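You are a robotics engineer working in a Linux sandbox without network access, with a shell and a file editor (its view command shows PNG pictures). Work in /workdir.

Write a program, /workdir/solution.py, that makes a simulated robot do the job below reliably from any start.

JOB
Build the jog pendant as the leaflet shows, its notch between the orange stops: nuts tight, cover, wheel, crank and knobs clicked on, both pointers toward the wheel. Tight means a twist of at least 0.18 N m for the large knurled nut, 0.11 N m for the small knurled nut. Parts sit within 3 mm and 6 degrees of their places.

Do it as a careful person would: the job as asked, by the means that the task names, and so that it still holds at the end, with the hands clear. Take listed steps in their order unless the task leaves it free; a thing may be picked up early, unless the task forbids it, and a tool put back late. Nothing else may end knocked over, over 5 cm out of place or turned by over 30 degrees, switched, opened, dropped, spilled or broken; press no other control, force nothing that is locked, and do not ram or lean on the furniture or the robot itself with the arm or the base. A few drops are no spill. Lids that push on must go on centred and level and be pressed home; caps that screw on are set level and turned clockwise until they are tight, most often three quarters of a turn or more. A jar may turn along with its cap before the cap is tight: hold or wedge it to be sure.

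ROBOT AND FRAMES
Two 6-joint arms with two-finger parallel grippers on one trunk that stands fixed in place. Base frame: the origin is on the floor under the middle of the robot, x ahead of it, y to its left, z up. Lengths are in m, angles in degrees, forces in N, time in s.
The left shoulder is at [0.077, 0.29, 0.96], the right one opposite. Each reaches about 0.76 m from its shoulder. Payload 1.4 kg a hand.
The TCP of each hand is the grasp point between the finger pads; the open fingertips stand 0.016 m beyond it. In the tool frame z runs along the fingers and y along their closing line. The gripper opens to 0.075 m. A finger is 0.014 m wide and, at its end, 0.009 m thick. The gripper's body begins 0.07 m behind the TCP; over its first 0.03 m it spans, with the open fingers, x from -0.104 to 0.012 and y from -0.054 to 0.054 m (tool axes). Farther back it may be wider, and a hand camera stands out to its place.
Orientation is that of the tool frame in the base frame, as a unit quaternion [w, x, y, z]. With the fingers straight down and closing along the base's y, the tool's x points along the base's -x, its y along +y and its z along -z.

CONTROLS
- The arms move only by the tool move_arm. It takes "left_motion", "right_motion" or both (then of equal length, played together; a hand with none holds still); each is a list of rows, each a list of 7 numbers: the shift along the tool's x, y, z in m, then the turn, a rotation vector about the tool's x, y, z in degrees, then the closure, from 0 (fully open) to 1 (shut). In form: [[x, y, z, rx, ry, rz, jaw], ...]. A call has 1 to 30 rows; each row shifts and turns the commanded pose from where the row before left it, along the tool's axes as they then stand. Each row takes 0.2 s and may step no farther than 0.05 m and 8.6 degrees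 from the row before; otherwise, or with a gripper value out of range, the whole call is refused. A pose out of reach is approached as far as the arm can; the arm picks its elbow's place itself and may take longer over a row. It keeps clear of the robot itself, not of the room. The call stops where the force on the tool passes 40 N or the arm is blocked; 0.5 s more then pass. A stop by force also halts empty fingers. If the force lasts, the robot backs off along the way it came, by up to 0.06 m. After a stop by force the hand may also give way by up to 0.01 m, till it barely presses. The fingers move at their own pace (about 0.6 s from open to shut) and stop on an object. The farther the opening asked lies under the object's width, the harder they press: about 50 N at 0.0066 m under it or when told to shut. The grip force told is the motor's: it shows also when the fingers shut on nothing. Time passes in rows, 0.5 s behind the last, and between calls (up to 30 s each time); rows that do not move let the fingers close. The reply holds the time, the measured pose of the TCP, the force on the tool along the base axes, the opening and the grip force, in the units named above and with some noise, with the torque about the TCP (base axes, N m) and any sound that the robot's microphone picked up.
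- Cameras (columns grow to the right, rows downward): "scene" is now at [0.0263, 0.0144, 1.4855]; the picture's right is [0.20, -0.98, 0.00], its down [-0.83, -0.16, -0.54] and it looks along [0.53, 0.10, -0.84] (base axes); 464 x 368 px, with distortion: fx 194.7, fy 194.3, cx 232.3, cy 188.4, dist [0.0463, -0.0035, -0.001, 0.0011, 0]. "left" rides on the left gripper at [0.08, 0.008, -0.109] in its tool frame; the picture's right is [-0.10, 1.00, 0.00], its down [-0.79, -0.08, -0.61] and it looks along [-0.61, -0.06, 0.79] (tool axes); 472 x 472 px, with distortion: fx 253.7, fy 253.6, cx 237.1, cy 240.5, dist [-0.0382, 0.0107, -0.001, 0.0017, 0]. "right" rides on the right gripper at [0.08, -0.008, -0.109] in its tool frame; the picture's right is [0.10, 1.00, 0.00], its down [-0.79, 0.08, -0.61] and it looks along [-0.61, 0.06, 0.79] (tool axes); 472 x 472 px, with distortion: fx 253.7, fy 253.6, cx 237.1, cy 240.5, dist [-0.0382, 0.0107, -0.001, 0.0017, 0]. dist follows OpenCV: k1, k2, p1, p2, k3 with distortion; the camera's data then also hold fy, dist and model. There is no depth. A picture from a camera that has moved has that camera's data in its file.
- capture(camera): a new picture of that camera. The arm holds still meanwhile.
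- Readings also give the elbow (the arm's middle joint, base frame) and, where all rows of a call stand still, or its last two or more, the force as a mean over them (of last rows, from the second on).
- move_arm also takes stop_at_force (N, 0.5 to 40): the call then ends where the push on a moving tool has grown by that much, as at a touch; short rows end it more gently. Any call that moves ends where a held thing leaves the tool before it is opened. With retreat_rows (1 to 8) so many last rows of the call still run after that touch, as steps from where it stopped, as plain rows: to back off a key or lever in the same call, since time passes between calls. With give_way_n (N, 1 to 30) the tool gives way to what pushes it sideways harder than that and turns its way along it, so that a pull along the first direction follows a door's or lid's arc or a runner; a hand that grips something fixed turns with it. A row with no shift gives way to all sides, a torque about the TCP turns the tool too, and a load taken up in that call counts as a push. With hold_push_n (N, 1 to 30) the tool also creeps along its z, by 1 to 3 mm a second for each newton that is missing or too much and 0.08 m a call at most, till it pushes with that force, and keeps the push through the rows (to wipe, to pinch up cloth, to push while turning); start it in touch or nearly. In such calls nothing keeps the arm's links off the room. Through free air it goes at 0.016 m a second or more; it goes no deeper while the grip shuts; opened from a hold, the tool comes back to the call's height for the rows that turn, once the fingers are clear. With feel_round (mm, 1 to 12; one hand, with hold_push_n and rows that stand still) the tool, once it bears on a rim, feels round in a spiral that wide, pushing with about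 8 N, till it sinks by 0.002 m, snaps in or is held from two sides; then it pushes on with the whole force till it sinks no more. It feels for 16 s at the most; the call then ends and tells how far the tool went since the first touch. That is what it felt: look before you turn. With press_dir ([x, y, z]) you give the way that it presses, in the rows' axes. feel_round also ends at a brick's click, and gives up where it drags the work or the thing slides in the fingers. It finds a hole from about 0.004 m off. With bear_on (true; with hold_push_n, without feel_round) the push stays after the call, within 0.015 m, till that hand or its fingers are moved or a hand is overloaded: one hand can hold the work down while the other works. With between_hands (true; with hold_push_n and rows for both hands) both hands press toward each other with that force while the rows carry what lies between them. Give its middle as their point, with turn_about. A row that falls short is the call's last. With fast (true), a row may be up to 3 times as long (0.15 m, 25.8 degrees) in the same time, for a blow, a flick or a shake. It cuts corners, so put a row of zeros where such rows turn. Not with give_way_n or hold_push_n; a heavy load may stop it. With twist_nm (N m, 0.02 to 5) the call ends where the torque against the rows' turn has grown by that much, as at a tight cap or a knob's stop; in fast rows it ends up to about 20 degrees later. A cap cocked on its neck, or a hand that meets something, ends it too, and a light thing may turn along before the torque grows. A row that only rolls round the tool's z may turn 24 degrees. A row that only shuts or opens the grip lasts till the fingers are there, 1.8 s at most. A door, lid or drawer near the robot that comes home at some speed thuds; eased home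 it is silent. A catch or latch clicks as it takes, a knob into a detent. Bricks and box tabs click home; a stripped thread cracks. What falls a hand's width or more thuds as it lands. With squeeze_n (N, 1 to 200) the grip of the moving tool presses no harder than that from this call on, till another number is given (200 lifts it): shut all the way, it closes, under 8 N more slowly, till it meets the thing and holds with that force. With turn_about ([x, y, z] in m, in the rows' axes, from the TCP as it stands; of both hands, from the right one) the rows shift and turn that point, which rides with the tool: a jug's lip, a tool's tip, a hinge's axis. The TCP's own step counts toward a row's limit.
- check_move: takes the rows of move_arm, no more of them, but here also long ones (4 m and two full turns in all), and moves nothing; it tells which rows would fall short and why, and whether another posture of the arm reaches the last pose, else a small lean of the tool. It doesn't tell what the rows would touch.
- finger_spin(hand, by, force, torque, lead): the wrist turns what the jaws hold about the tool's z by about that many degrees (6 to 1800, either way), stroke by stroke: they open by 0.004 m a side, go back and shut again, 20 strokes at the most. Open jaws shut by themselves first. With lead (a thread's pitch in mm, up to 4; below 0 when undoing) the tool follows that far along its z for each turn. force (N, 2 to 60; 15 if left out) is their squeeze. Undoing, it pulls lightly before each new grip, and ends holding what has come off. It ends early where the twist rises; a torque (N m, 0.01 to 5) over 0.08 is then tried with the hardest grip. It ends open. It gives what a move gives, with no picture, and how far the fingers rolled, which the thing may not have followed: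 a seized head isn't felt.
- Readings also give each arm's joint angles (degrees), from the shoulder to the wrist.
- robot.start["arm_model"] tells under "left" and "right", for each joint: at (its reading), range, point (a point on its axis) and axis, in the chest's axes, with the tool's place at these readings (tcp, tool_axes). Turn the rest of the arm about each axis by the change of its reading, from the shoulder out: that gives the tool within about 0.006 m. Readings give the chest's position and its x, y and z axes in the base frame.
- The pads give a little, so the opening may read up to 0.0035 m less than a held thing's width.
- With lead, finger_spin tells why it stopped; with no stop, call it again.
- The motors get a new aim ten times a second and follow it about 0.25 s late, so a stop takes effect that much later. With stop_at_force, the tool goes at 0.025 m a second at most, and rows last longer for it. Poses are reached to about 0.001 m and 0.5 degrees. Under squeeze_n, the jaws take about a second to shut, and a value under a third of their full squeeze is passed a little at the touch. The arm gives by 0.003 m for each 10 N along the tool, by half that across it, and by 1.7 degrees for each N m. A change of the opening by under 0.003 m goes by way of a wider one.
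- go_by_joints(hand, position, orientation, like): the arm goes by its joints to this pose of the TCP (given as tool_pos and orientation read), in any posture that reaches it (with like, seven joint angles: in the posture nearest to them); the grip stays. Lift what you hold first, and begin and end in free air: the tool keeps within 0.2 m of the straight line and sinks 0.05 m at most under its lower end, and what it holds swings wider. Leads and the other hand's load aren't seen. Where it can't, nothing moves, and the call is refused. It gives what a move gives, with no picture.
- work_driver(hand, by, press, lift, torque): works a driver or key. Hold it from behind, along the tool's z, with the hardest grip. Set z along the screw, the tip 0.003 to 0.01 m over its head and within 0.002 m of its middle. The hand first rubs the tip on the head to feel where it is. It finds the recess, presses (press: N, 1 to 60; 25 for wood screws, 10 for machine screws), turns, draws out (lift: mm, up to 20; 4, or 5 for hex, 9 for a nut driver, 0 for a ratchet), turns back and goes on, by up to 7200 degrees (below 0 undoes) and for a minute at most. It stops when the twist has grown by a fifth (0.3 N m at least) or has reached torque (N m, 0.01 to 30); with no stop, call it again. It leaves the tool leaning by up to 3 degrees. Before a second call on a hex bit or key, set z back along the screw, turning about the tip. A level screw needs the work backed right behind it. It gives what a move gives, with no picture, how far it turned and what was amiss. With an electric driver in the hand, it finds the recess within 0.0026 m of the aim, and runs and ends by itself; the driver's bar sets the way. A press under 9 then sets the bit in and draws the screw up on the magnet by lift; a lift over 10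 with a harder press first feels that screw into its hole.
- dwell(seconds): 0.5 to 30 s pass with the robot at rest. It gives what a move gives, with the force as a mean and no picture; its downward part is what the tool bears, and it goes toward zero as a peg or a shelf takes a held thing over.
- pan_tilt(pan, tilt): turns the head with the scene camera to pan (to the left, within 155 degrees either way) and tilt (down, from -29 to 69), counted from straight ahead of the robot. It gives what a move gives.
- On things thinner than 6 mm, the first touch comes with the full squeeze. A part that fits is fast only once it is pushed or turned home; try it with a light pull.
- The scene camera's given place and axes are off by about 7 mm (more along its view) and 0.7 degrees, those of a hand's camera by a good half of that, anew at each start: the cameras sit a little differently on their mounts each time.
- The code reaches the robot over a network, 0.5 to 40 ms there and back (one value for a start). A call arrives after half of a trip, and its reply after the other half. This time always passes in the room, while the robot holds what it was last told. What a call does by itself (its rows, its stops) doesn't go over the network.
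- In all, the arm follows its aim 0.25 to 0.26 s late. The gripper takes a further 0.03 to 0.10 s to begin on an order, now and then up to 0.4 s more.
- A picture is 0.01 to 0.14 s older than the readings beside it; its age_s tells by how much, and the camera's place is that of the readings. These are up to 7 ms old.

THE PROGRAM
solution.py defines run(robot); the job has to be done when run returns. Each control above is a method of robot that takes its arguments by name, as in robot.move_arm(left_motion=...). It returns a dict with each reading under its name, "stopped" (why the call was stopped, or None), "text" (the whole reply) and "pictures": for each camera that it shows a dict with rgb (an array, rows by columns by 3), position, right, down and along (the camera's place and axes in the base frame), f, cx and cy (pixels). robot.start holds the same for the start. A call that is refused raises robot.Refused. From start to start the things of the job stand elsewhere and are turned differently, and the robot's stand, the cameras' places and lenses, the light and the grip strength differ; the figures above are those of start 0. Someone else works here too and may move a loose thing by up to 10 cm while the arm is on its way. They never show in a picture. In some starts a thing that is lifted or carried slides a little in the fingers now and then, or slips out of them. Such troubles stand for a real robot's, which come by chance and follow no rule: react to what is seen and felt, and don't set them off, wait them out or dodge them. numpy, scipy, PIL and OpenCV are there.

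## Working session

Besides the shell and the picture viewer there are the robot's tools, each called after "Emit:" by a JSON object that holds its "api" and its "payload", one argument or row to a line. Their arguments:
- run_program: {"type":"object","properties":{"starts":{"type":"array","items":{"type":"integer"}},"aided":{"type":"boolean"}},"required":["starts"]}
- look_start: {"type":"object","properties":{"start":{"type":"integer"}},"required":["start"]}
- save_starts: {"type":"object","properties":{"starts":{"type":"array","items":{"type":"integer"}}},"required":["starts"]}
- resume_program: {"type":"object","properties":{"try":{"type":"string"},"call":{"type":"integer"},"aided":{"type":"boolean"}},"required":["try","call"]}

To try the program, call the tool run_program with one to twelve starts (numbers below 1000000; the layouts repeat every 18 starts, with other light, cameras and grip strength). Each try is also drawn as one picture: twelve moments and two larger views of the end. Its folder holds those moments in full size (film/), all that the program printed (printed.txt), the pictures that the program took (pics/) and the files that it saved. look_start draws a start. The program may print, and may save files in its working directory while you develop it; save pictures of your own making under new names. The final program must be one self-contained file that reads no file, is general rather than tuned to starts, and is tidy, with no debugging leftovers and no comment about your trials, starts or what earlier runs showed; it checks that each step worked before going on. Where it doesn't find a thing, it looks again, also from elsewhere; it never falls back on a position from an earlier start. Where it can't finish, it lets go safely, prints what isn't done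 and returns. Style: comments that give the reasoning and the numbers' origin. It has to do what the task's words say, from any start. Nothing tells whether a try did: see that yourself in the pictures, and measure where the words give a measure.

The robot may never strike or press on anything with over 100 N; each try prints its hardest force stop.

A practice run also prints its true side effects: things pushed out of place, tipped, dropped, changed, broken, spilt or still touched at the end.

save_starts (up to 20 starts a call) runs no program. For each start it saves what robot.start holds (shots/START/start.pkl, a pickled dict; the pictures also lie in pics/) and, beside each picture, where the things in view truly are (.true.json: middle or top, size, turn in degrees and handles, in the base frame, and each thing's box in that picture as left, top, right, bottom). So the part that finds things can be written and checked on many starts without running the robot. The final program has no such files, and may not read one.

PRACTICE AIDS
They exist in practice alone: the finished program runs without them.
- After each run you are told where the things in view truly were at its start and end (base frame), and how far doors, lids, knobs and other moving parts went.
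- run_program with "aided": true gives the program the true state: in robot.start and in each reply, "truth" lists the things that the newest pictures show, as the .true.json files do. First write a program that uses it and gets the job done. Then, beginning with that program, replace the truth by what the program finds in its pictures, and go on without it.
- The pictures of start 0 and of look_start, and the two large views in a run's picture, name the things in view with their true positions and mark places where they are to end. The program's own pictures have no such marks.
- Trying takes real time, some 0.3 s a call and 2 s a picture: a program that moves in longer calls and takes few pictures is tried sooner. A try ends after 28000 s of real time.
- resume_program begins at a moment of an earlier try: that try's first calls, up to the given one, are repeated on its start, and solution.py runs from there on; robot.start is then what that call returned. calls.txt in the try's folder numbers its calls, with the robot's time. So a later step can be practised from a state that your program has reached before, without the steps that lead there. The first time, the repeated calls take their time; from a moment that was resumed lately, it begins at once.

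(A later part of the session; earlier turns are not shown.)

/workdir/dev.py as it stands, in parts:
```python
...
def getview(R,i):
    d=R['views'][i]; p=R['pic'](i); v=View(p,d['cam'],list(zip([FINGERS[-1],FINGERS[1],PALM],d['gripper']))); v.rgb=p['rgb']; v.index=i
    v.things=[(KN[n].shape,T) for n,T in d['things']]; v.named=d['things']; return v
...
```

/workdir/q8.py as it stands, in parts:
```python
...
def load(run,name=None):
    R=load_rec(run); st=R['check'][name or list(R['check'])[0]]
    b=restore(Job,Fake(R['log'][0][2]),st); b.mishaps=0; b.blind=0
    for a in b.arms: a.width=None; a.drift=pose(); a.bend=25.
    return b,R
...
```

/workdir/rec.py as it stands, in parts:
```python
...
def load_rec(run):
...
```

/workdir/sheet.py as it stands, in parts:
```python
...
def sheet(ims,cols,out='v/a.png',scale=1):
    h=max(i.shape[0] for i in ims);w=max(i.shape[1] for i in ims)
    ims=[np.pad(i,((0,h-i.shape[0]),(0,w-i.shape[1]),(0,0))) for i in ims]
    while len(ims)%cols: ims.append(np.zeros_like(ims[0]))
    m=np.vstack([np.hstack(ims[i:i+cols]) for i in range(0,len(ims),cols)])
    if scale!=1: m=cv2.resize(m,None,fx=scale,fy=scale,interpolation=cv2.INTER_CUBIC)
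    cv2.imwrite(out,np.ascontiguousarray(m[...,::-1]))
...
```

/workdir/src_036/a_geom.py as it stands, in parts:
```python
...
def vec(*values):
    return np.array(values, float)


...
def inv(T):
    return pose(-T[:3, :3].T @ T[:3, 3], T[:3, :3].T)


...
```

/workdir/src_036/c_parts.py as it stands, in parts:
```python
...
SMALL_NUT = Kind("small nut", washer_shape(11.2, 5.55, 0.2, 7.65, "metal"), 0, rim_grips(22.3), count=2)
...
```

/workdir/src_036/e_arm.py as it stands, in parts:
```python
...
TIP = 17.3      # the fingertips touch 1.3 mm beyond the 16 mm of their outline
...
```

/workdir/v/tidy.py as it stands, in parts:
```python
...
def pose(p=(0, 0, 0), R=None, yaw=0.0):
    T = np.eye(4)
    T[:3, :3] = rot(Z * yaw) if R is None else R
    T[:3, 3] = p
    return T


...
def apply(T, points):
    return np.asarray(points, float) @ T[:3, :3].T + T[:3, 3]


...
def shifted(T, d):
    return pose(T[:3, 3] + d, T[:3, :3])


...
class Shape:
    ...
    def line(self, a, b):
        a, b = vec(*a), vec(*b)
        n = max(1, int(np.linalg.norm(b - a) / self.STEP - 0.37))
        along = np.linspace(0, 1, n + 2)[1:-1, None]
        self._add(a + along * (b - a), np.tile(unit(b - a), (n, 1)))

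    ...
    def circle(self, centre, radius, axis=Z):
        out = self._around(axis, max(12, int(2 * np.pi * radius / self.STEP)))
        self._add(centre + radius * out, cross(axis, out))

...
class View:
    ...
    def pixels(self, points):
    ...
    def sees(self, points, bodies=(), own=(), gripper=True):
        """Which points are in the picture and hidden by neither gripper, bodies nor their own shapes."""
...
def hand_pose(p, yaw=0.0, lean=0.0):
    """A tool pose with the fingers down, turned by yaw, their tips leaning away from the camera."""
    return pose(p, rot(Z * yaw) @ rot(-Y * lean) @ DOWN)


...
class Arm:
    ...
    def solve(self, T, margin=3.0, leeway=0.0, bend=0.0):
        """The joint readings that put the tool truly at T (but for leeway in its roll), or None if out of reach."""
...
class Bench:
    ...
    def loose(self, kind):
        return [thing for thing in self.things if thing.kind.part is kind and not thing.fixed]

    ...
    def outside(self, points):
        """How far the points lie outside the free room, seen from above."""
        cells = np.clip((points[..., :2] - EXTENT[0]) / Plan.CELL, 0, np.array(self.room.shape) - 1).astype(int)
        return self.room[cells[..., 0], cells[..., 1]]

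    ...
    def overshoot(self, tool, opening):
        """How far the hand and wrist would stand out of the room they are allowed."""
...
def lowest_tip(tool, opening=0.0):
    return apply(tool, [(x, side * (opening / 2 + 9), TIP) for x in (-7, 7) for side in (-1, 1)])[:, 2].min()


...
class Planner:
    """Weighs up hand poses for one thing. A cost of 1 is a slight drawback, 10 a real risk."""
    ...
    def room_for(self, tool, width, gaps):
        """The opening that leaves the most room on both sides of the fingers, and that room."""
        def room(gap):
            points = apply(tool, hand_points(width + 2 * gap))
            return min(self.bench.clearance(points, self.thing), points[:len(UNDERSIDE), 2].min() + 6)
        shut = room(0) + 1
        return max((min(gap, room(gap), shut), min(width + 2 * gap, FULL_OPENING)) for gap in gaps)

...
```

View /workdir/v/a47.png

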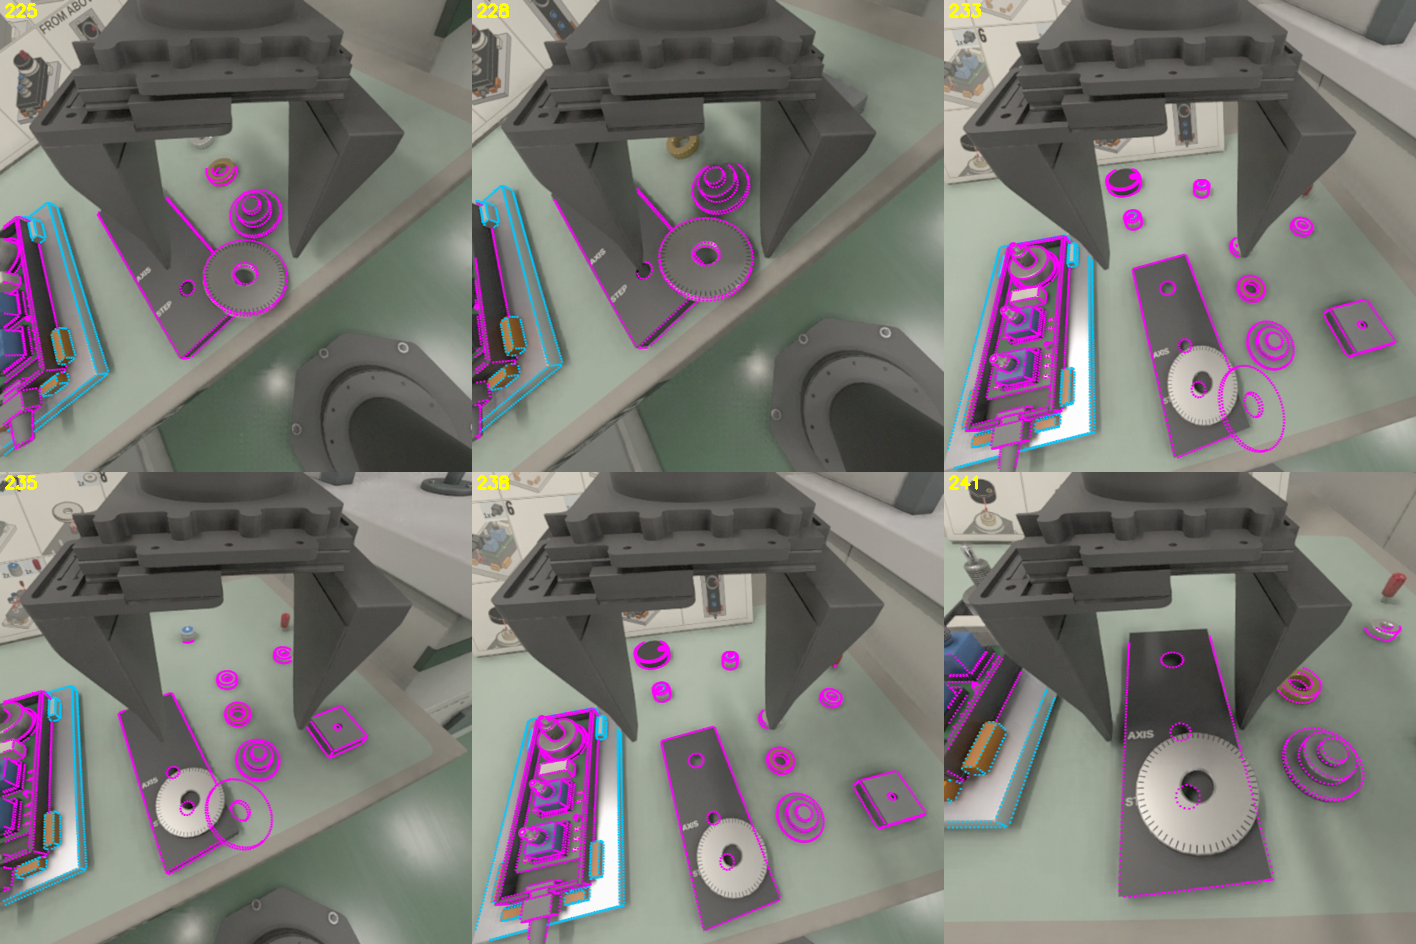

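View /workdir/v/a46.png

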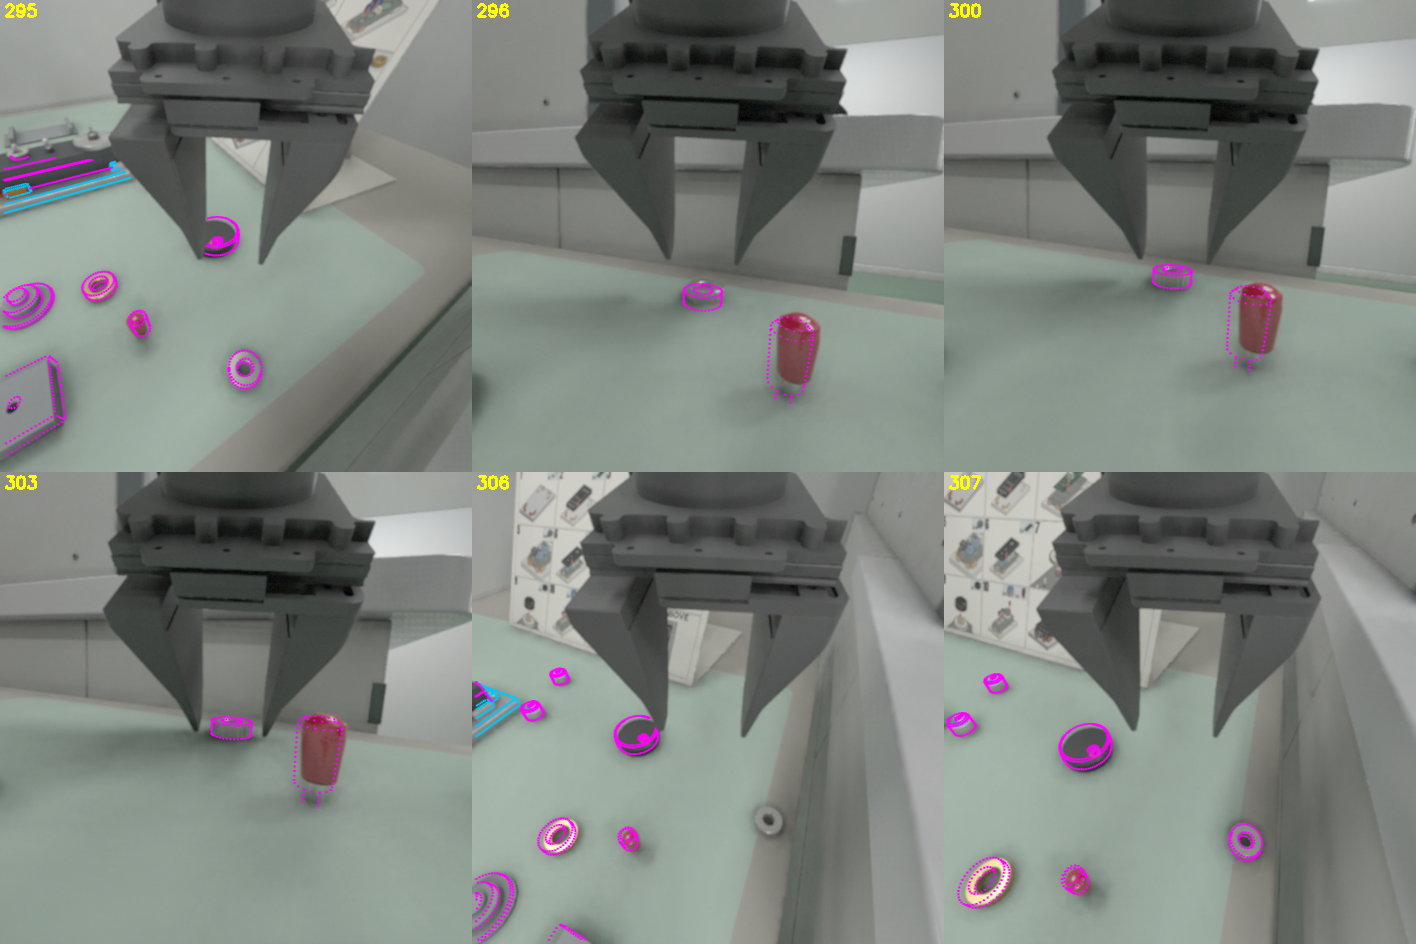

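```bash
cd /workdir; cat q8.py; sed -n '/^def identify/,$p' src/df_find.py; grep -n "def getview" -A14 dev.py; grep -n "def project" -A16 src/d_view.py; grep -c "" /dev/null; for r in runs/03[0-7]_*; do grep -E "relay scale|errand ring|TROUBLE.*(ring)|inspect scale" $r/log.txt | sed -E 's/ +[0-9]+ +[0-9]+s //; s/^[0-9]+ +[0-9]+s //; s/inspect scale ring ([0-9.]+) \[[^]]*\] tilt ([0-9.]+) (\[[^]]*\]).*/t\2 \3/; s/relay scale ring (left|right) ([0-9.]+).*/R\2/; s/errand ring (left|right) ([0-9.]+).*/E\2/; s/TROUBLE/!!/' | head -8 | cut -c1-40 | tr '\n' ';' | sed "s/^/$(basename $r): /"; echo; done
```

```text
# offline planning check from a checkpoint: vantage + errands for all loose things
from dev import *
import sys,time
exec(open('src/z_dev.py').read())
def dbg(*a,**k): pass
class Fake:
    def __init__(s,st): s.start=st
def load(run,name=None):
    R=load_rec(run); st=R['check'][name or list(R['check'])[0]]
    b=restore(Job,Fake(R['log'][0][2]),st); b.mishaps=0; b.blind=0
    for a in b.arms: a.width=None; a.drift=pose(); a.bend=25.
    return b,R
if __name__=='__main__':
  for run,p,yaw in (('027_start6',(-79,348,0),29),('027_start4',(-94,362,0),174)):
    b,R=load(run)
    for t in b.loose(GLAND): b.things.remove(t)
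    g=Thing(GLAND,pose(p,yaw=yaw)@pose((4.2,0,0))); b.things.append(g); arm=b.arms[0]
    for turn in (-35,35):
        T=b.vantage(arm,g.middle,215,turn); print(turn, None if T is None else (T[:3,3],yaw_of(T@pose(yaw=180)),180-tilt_of(T)))
    t0=time.time(); e=Planner(b,g).aside(arm); print(e and (e.cost,e.width,180-tilt_of(e.grasp),e.goal[:3,3]),time.time()-t0)
def identify(plan, wanted, known, floors=(0,)):
    """The things of the wanted kinds (a kind is listed once for each) that the plan's views show at these heights."""
    found, wanted, candidates, bodies = [], list(wanted), [], [thing.body for thing in known]

    def judge(kind, T, thorough=False):
        views = best_views(plan.views, kind, T, bodies, 2)
        thing = examine(views, kind, T, bodies, thorough=thorough) if views else Thing(kind, T)
        # A real thing has some mat round it, unlike its drawing on the leaflet or a patch of a larger thing.
        thing.quality *= min(1.0, 0.6 + mat_round(views, thing, bodies) + 0.4 * thorough * (thing.middle[2] > 25))
        thing.quality -= 0.07 * bool(kind.roll)     # the toppled kinds have fewer colours to tell them by
        return thing

    # At first all parts stand upright; what is sought later may have fallen.
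    for kind in [kind for part in dict.fromkeys(wanted) for kind in [part] + part.falls * (len(known) > 1)]:
        guesses = [T for floor, stance in itertools.product(floors, kind.stances)
                   for T in plan.proposals(kind, shifted(stance, Z * floor), wanted.count(kind.part) + 3)]
        judged = [judge(kind, T) for T in guesses if len(floors) > 1 or not any(map(Thing(kind, T).clashes, known))]
        judged.sort(key=lambda thing: -thing.quality)
        if len(floors) > 1 and kind.grips:      # it is a stray, which may lie anyhow
            judged = [judge(kind, thing.T, True) for thing in judged[:3] if thing.quality > 0.15]
        candidates += judged
    for thing in sorted(candidates, key=lambda thing: -thing.quality):
        dbg("  candidate", thing.kind.name, thing.quality, thing.middle, quiet=True)
        if thing.quality > 0.36 and thing.kind.part in wanted and not any(map(thing.clashes, known + found)):
            wanted.remove(thing.kind.part)
            found.append(thing)
    return found


def pointer_turn(view, T):
    """The turn that lays a blurred white triangle best on the knob's pointer, whose edges are too short to fit."""
    rim = view.pixels(apply(T, [rot(Z * angle) @ (7.2, 0, 15.8) for angle in range(0, 360, 15)]))
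    top = cv2.fillConvexPoly(np.zeros(view.image.shape[:2], np.uint8), np.int32(rim.round()), 1) > 0
    uv, (red, _, blue) = np.argwhere(top)[:, ::-1], view.image[top].T
    whiteness = red / (blue + 1)

    def misfit(move):
        corners = view.pixels(apply(T @ pose((*move[:2], 0), yaw=move[2]), POINTER))
        inward = unit(np.roll(corners, -1, axis=0) - corners)[:, ::-1] * (-1, 1)
        inside = ndtr(((uv[:, None] - corners) * inward).sum(axis=2) / 1.1)      # the lens blurs by 1.1 px
        triangle = np.maximum(inside[:, 0] + inside[:, 1] - 1, 0) * inside[:, 2]
        terms = np.c_[triangle, np.ones(len(uv)), uv - uv.mean(axis=0)]
        weights = np.linalg.lstsq(terms, whiteness, rcond=None)[0]
        return terms @ (np.maximum(weights[0], 0), *weights[1:]) - whiteness

    start = min((vec(0, 0, yaw) for yaw in range(-180, 180, 15)), key=lambda move: misfit(move).var())
    fit = least_squares(misfit, start, x_scale=(1, 1, 10), max_nfev=20)
    return fit.x[2] if fit.fun.var() < 0.35 * whiteness.var() else None


def eyelet_turn(view, T):
    """The turn that lays the wheel's eyelet best on the brass in the picture."""
    turns, (_, spots) = np.arange(-25, 25.1, 0.5), WHEEL.shape.paints[-1]
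    uv = view.pixels(np.array([apply(T @ pose(yaw=turn), spots) for turn in turns]))
    brass = np.float32(view.tone[..., 2])
    warmth = sample(brass, uv).mean(axis=1)
    weights = np.maximum(0, warmth - (0.7 * warmth.max() + 0.3 * warmth.min()))
    return weights @ turns / weights.sum() if warmth.max() > 0.25 else None


def trued(views, thing, bodies):
    """The pose of a wheel or knob turned to agree with its mark, which the fit of its whole outline hardly heeds."""
    if thing.kind not in (WHEEL, KNOB):
        return thing.T
    mark, turn_of = (POINTER, pointer_turn) if thing.kind is KNOB else (WHEEL.shape.paints[-1][1], eyelet_turn)
    turns = []
    for view in views:
        fit = fit_edges([view], [(thing.kind.shape, pose())], thing.T, spread(2, 2, 2, 0.5, 0.5, 0.5), bodies)
        steep = angle_between(view.eye - thing.middle, thing.T[:3, 2]) < 52
        if fit.support > 0.35 and steep and view.sees(apply(fit.T, mark), bodies).all():
            turns.append(turn_of(view, fit.T))
    turns = [turn for turn in turns if turn is not None]
    dbg("trued", thing.kind.name, vec(*turns), quiet=True)
    return thing.T @ pose(yaw=np.mean(turns) if turns else 0)
20:def getview(R,i):
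21-    d=R['views'][i]; p=R['pic'](i); v=View(p,d['cam'],list(zip([FINGERS[-1],FINGERS[1],PALM],d['gripper']))); v.rgb=p['rgb']; v.index=i
22-    v.things=[(KN[n].shape,T) for n,T in d['things']]; v.named=d['things']; return v
23-def show(run,ids,cols=3,crop=None,scale=1,edges=True,g=0.6):
24-    R=load_rec(run) if isinstance(run,str) else run; ims=[]
25-    for i in ids:
26-        if i in R['views']:
27-            v=getview(R,i); im=cv2.resize(gam(v.rgb,g),None,fx=scale,fy=scale,interpolation=cv2.INTER_CUBIC)
28-            for k,it in enumerate(v.things if edges else []):
29-                _,uv,_=v.edges([it],v.things[:k]+v.things[k+1:])
30-                for u in uv: cv2.circle(im,tuple(np.round(((u+.5)*scale-.5)*8).astype(int)),4,(255,0,255) if k else (0,200,255),-1,cv2.LINE_AA,3)
31-        else: im=cv2.resize(gam(R['pic'](i)['rgb'],g),None,fx=scale,fy=scale,interpolation=cv2.INTER_CUBIC)
32-        if crop: im=im[int(crop[1]*scale):int(crop[3]*scale),int(crop[0]*scale):int(crop[2]*scale)]
33-        im=np.ascontiguousarray(im[::-1,::-1]); cv2.putText(im,str(i),(4,16),0,.55,(255,255,0),2); ims.append(im)
34-    sheet(ims,min(cols,len(ims)))
0
030_start22: t0.26 [10.8 -210.3 1.0];E1.80;
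030_start23: t0.52 [165.7 -289.2 1.8];R2.06;t0.21 [24.0 -135.2 1.7];E0.50;
030_start24: t2.90 [-8.9 -180.5 10.3];E1.10;
030_start31: t0.14 [138.7 -281.7 0.5];E1.79;
030_start32: t9.24 [11.9 -224.4 6.7];R0.61;t0.44 [-54.2 -124.9 2.2];E0.82;!! the scale ring is no longer where it ;t0.02 [-45.6 -131.1 2.6];t0.10 [13.9 -129.7 1.8];E2.02;
030_start35: t0.46 [-3.9 -179.3 0.5];t0.21 [-2.8 -180.6 0.4];t0.22 [-3.1 -180.5 0.5];E1.80;


033_start0: t5.48 [-57.2 -189.8 5.0];t6.12 [-58.7 -188.5 5.3];E2.40;
033_start10: t2.30 [-69.1 -100.9 17.3];R3.11;t2.90 [-66.0 97.2 3.8];E0.77;

033_start16: t0.76 [-80.7 -354.5 -1.2];R11.38;t0.39 [-47.9 -143.4 0.4];E0.09;
033_start2: t23.96 [-63.1 -330.2 12.7];E0.73;
033_start9: t3.96 [-73.6 -125.4 17.6];R3.33;t0.04 [-53.9 97.1 1.3];E0.31;
034_start1: t17.56 [-72.6 -329.3 10.4];R9.84;t0.32 [-81.7 -106.9 2.0];E2.06;
034_start11: t20.62 [-103.7 -171.0 12.7];R1.53;t0.25 [-40.5 99.5 1.2];E0.12;
034_start12: t3.61 [-20.9 -212.8 9.1];E2.42;
034_start3: t1.98 [-96.8 -351.8 3.3];R6.10;t0.76 [-0.5 -172.5 2.4];E0.76;
034_start7: t7.55 [42.5 -202.9 13.3];E2.42;
034_start8: t11.26 [60.6 -305.5 8.0];E2.80;t0.26 [5.9 -138.7 2.1];E0.85;
035_start18: t5.97 [-57.2 -189.5 5.2];t6.23 [-57.9 -189.5 5.3];E2.31;
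035_start19: t16.70 [-73.1 -328.0 10.1];R8.96;t0.51 [-80.4 -106.5 2.6];E2.28;!! the ring does not sit in its place;t0.63 [46.8 -0.5 49.2];E6.99;
035_start20: t24.31 [-62.1 -329.7 11.7];E0.48;
035_start21: t0.33 [-96.4 -351.4 1.1];R5.11;t0.09 [-2.7 -168.7 0.9];E0.41;
035_start25: t7.55 [43.3 -202.8 12.7];E2.42;
035_start26: t12.41 [59.7 -306.4 8.3];E3.25;!! the fingers are not round the scale r;t14.46 [60.2 -306.6 9.0];E4.44;!! the fingers did not get the scale rin;t0.02 [57.8 -299.1 2.8];t0.51 [89.1 -311.6 0.9];
036_start36: t7.34 [-56.9 -189.2 5.9];t7.10 [-58.4 -189.4 5.6];E2.27;
036_start37: t0.13 [-72.5 -327.2 2.0];E6.50;!! the scale ring is no longer where it ;t0.17 [-71.9 -328.4 2.5];R5.80;t1.56 [-72.3 -279.2 14.3];E2.81;
036_start38: t23.91 [-62.3 -328.9 13.0];E0.44;
036_start39: t0.46 [-96.1 -350.8 -0.5];E7.23;
036_start40: t0.31 [11.3 -209.2 1.2];E1.84;
036_start41: t0.18 [166.5 -290.3 1.0];E4.03;
037_start42: t2.53 [-8.7 -180.8 10.4];E0.88;
037_start43: t7.13 [42.9 -203.1 13.7];E2.42;
037_start44: t12.06 [60.2 -307.2 8.0];E3.10;t0.16 [7.5 -139.5 1.7];E0.64;
037_start45: t3.09 [-73.9 -125.3 18.7];R2.40;t0.22 [-55.5 98.4 1.5];E0.34;
037_start46: t1.58 [-68.5 -101.4 16.5];R6.16;t0.05 [-69.3 99.5 0.7];E0.30;t0.20 [-72.7 99.4 0.6];E0.48;
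037_start47: t21.47 [-104.2 -170.8 13.4];R1.48;!! the fingers did not get the scale rin;t0.08 [-93.0 -161.6 2.2];t50.29 [211.6 -205.1 23.1];t44.46 [215.7 -79.9 30.6];t47.40 [208.1 -82.1 36.4];R6.57;
```

```bash
cd /workdir && cat > q52.py <<'E'
from q8 import *
np.set_printoptions(precision=1,suppress=True,linewidth=200)
j,R=load('037_start46','near nut tight')
print(j.edges,[a.shoulder for a in j.arms])
ims=[]
for i in (306,307,295,300):
    v=getview(R,i); im=cv2.resize(gam(v.rgb,.6),None,fx=1.5,fy=1.5,interpolation=cv2.INTER_CUBIC)
    for (y,z),c in (((-370,0),(0,255,0)),((-400,0),(255,0,0)),((-415,0),(255,255,0)),((-430,0),(0,0,255)),((-400,140),(255,0,0)),((-415,140),(255,255,0)),((-430,140),(0,0,255))):
        P=np.array([(x,y,z) for x in range(-80,260,10)],float); ok=apply(inv(v.cam),P)[:,2]>30
        for u in v.pixels(P[ok]):
            if abs(u).max()<1000: cv2.circle(im,tuple(np.round((u+.5)*1.5-.5).astype(int)),2 if z else 1,c,-1)
    ims.append(np.ascontiguousarray(im[::-1,::-1]))
sheet(ims,2)
nut=[t for t in j.loose(SMALL_NUT)][0]; print(nut.middle)
for p in ((59,-344),(70,-377)):
    nut.T=pose((*p,0))
    for arm in j.arms:
        for lean in (-30,-15,0,15,30,40,45):
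            o=[]
            for yaw in range(-135,136,15):
                tool=hand_pose(vec(*p,4.3),yaw,lean)@pose(Z*(4-TIP)); tool=shifted(tool,Z*max(0,.3-lowest_tip(tool)))
                q=arm.solve(tool,margin=4.)
                if q is None: continue
                ov=j.overshoot(tool,30); room=Planner(j,nut).room_for(tool,22.3,(3,4.5,7))[0]
                if ov<45: o.append('%d:o%d r%d e%d'%(yaw,ov,room,q[2]))
            print(p,arm.side,lean,' | '.join(o))
j,R=load('037_start47','cover on')
print([ (p,j.outside(vec(*p))) for p in ((211.8,-218.2),(224,-79.6),(210.8,-233.9),(218.6,-149.2),(263,-86.6),(247,-81))],j.edges)
E
python3 q52.py
```

```text
(array([-127.5, -367.5]), array([270. , 372.5])) [array([-412.6,  120.5,  182.2]), array([-392.9, -480.7,  177.8])]
[  59.7 -344.7    3.8]
(59, -344) left -30 
(59, -344) left -15 
(59, -344) left 0 
(59, -344) left 15 
(59, -344) left 30 
(59, -344) left 40 
(59, -344) left 45 -60:o2 r0 e43 | -45:o7 r1 e48 | -30:o12 r-6 e44
(59, -344) right -30 105:o-5 r0 e53 | 120:o0 r0 e75 | 135:o2 r0 e92
(59, -344) right -15 90:o25 r3 e47 | 105:o32 r0 e63 | 120:o32 r3 e76 | 135:o30 r3 e87
(59, -344) right 0 0:o22 r7 e45 | 15:o17 r7 e44 | 30:o37 r7 e45
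(59, -344) right 15 -90:o37 r7 e66 | -15:o40 r7 e78 | 0:o22 r7 e79 | 15:o27 r7 e80
(59, -344) right 30 -75:o20 r7 e65 | -60:o27 r7 e76 | -45:o30 r7 e86 | -30:o30 r7 e93 | -15:o30 r7 e99 | 0:o22 r7 e102 | 15:o27 r7 e103
(59, -344) right 40 -75:o2 r7 e59 | -60:o10 r7 e77 | -45:o15 r6 e91 | -30:o17 r6 e102 | -15:o22 r6 e109 | 0:o22 r6 e114 | 15:o32 r7 e116
(59, -344) right 45 -75:o-5 r4 e55 | -60:o2 r0 e77 | -45:o7 r1 e93 | -30:o12 r-6 e106 | -15:o20 r-6 e114 | 0:o22 r0 e119 | 15:o35 r7 e121
(70, -377) left -30 
(70, -377) left -15 
(70, -377) left 0 
(70, -377) left 15 
(70, -377) left 30 
(70, -377) left 40 
(70, -377) left 45 
(70, -377) right -30 105:o27 r0 e59 | 120:o35 r3 e80 | 135:o37 r0 e96
(70, -377) right -15 
(70, -377) right 0 
(70, -377) right 15 
(70, -377) right 30 -90:o42 r7 e54
(70, -377) right 40 -75:o35 r7 e64 | -60:o42 r7 e80
(70, -377) right 45 -75:o27 r4 e61 | -60:o35 r3 e81 | -45:o40 r-6 e96
[((211.8, -218.2), np.float32(0.0)), ((224, -79.6), np.float32(0.0)), ((210.8, -233.9), np.float32(0.0)), ((218.6, -149.2), np.float32(0.0)), ((263, -86.6), np.float32(30.0)), ((247, -81), np.float32(12.5))] (array([-127.5, -370. ]), array([270., 375.]))
```

View /workdir/v/a.png

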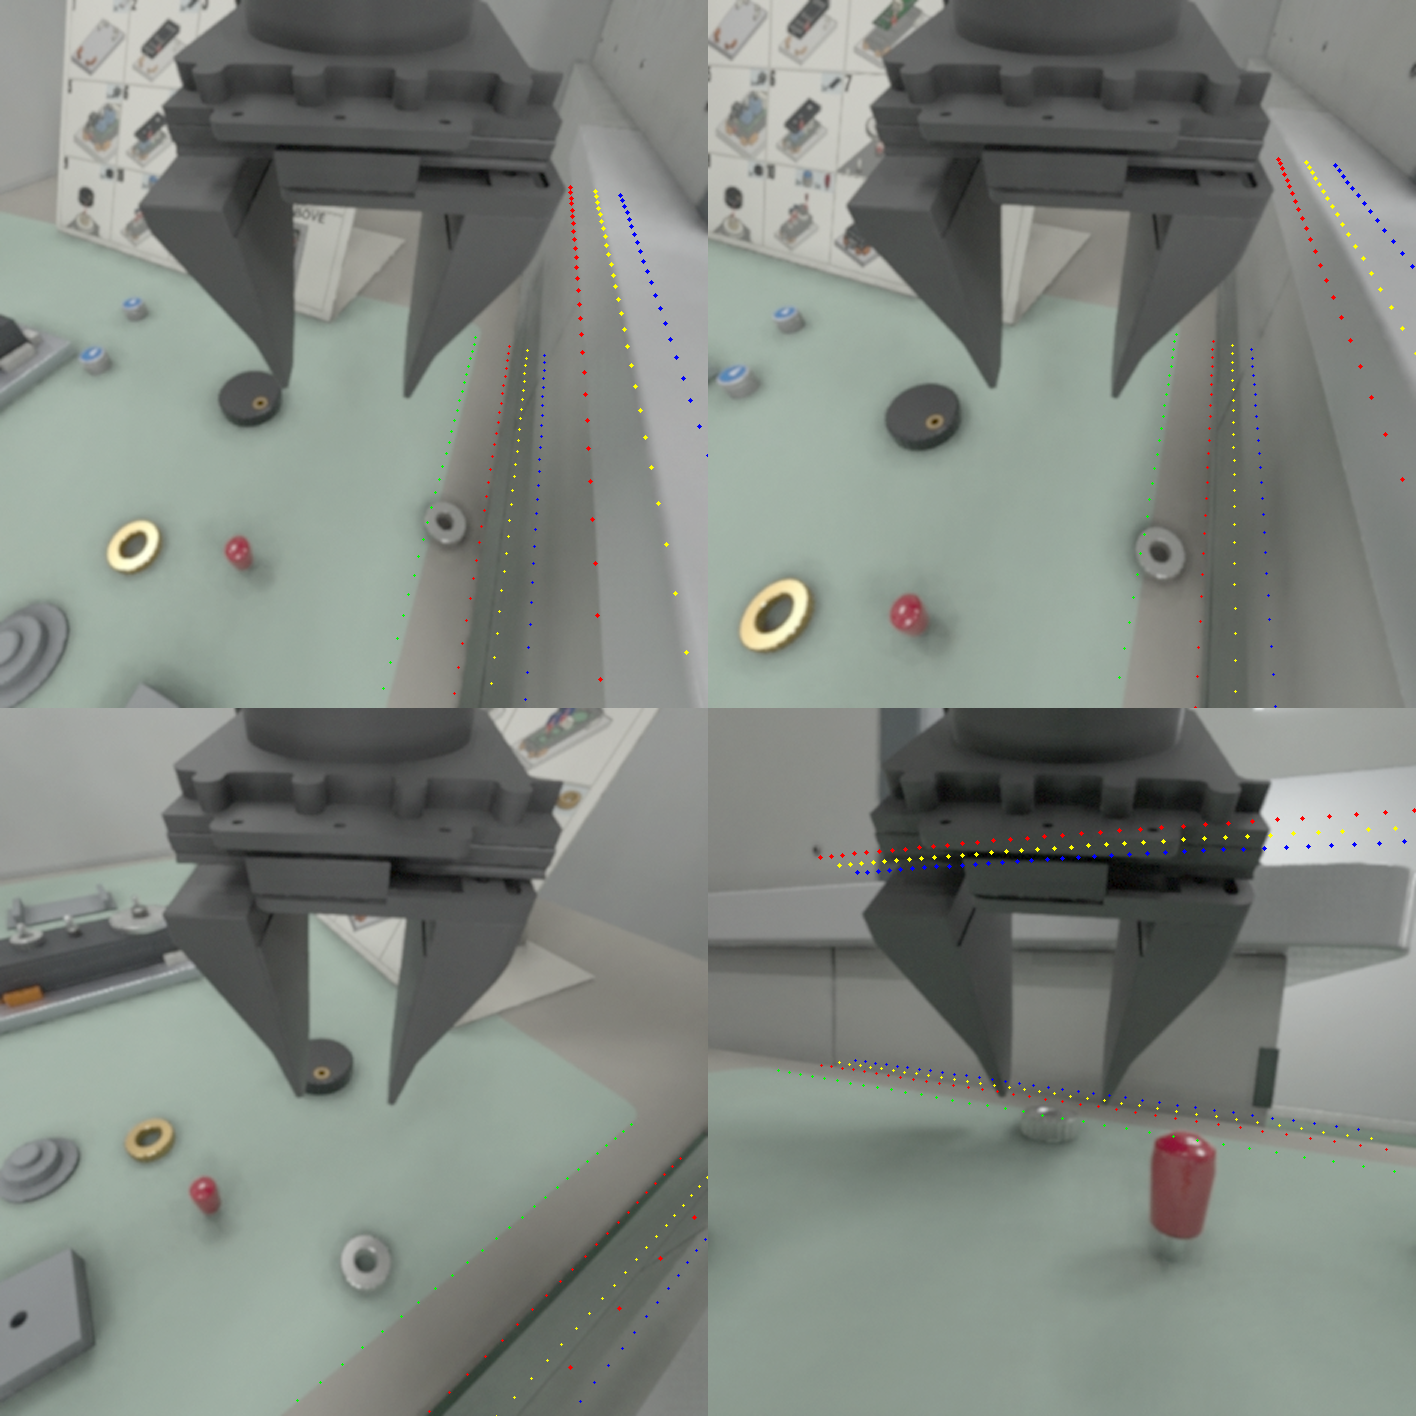

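```bash
cd /workdir && cat > q53.py <<'E'
from q8 import *
np.set_printoptions(precision=1,suppress=True,linewidth=200)
ims=[]
for run,ids in (('037_start46',(296,298,300,303,305,306,307,308,309,311)),):
    R=load_rec(run)
    ys=np.arange(-520,-380,2.); zs=np.arange(20,220,2.); xs=np.arange(-40,200,8.)
    P=np.stack(np.meshgrid(ys,zs,xs,indexing='ij'),-1)[...,[2,0,1]]
    groups={}
    for i in ids:
        v=getview(R,i); g=cv2.GaussianBlur(np.log(v.rgb.astype('f').mean(2)+8),(0,0),1.2)
        m=np.hypot(cv2.Sobel(g,5,1,0),cv2.Sobel(g,5,0,1))
        Q=P.reshape(-1,3); ok=v.sees(Q,[]); uv=np.clip(v.pixels(Q),0,470)
        s=np.minimum(m[uv[:,1].round().astype(int),uv[:,0].round().astype(int)],.35)*ok
        s=s.reshape(P.shape[:3]); ok=ok.reshape(P.shape[:3])
        groups.setdefault(i<304,[]).append(s.sum(2)/np.maximum(ok.sum(2),4))
    a,b=[np.mean(g,0) for g in groups.values()]
    im=np.dstack([a/a.max(),b/b.max(),0*a]).transpose(1,0,2)[::-1,::-1]
    im=np.ascontiguousarray(cv2.resize((im*255).astype('u1'),None,fx=9,fy=9,interpolation=cv2.INTER_NEAREST))
    for y in range(-500,-380,20): cv2.putText(im,str(y),(int((ys[-1]-y)/2*9),890),0,.5,(255,255,255),1); cv2.line(im,(int((ys[-1]-y)/2*9+4),0),(int((ys[-1]-y)/2*9+4),900),(60,60,120))
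    for z in range(20,220,20): cv2.putText(im,str(z),(0,int((zs[-1]-z)/2*9)),0,.5,(255,255,255),1); cv2.line(im,(0,int((zs[-1]-z)/2*9+4)),(640,int((zs[-1]-z)/2*9+4)),(60,60,120))
    ims.append(im)
v=getview(R,307); ims.append(np.ascontiguousarray(cv2.resize(gam(v.rgb,.6),(900,900),interpolation=cv2.INTER_CUBIC)[::-1,::-1][:,270:]))
sheet(ims,2)
E
python3 q53.py
```

```text
Traceback (most recent call last):
  File "/workdir/q53.py", line 12, in <module>
    Q=P.reshape(-1,3); ok=v.sees(Q,[]); uv=np.clip(v.pixels(Q),0,470)
                          ~~~~~~^^^^^^
  File "<string>", line 133, in sees
  File "<string>", line 37, in sample
cv2.error: OpenCV(4.12.0) /io/opencv/modules/imgproc/src/imgwarp.cpp:1713: error: (-215:Assertion failed) dst.cols < SHRT_MAX && dst.rows < SHRT_MAX && src.cols < SHRT_MAX && src.rows < SHRT_MAX in function 'remap'
```

View /workdir/v/a.png

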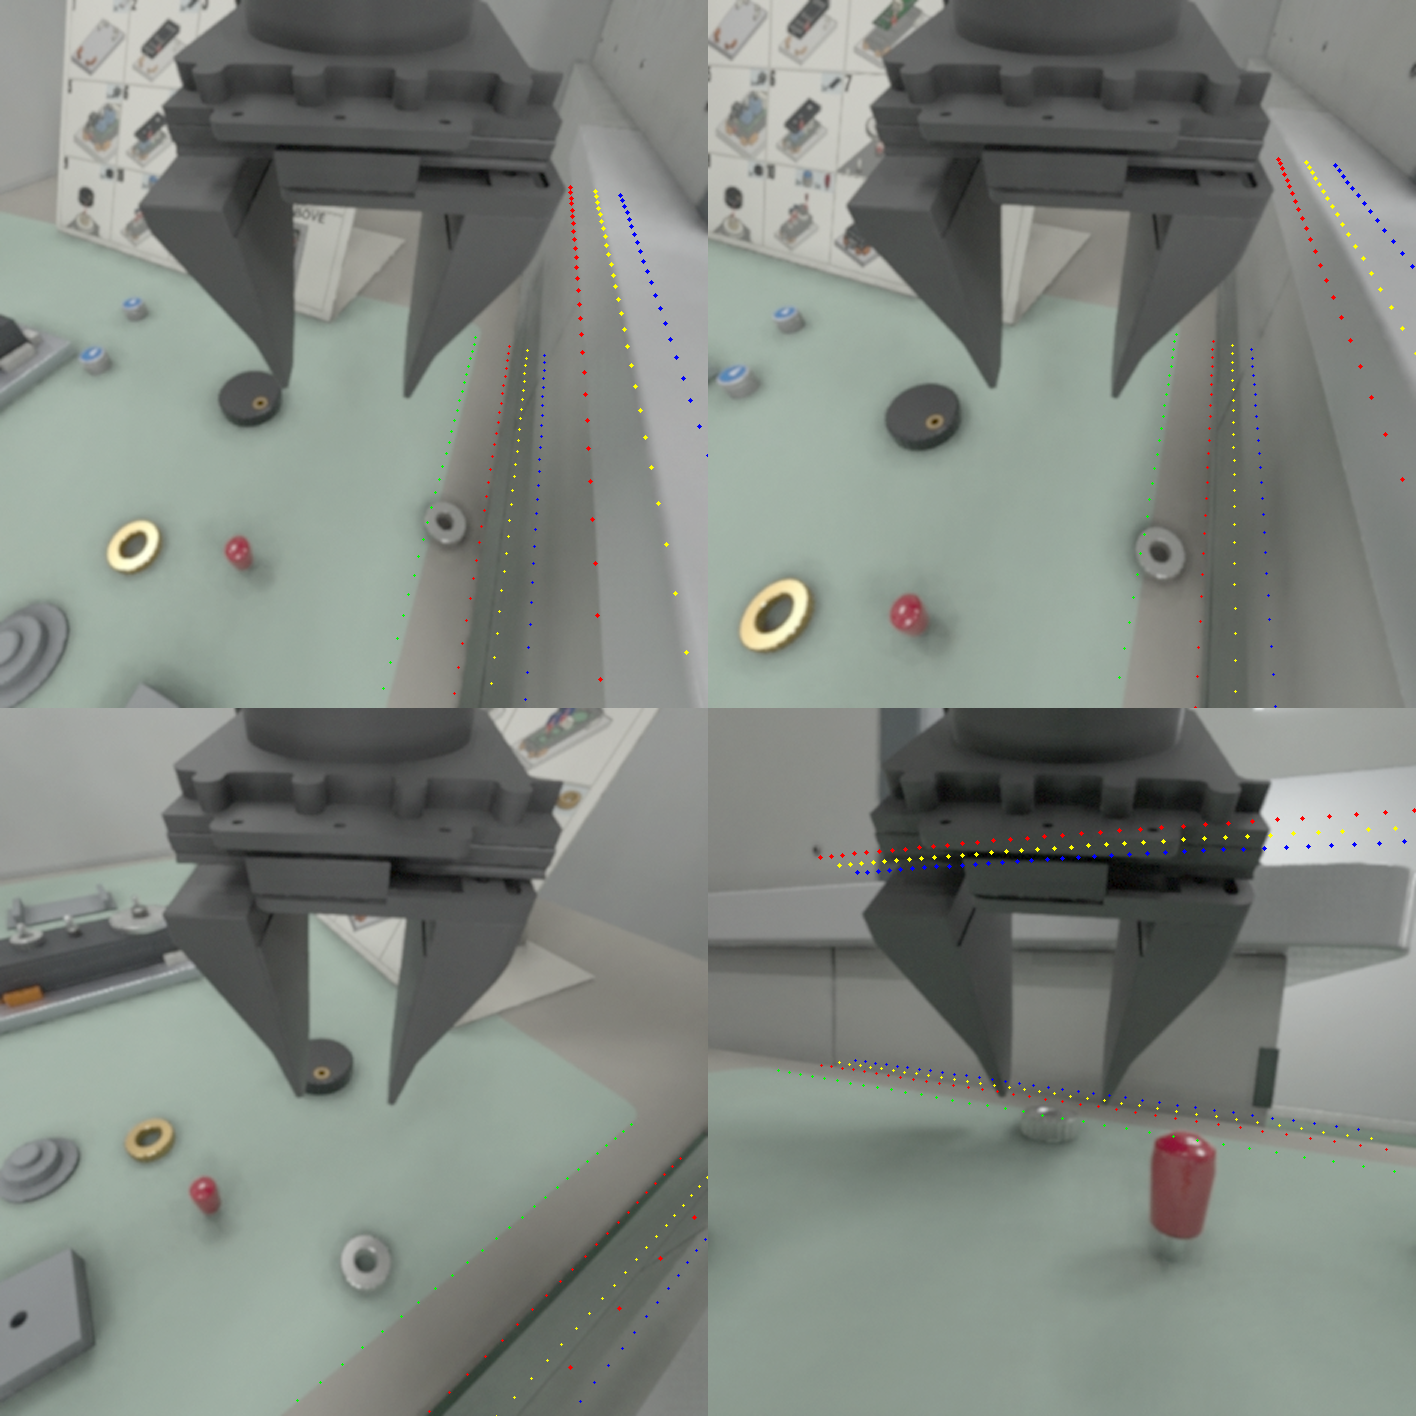

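```bash
cd /workdir && sed -i 's/ok=v.sees(Q,\[\]);/ok=np.concatenate([v.sees(q,[]) for q in np.array_split(Q,10)]);/' q53.py && python3 q53.py && echo ok
```

```text
ok
```

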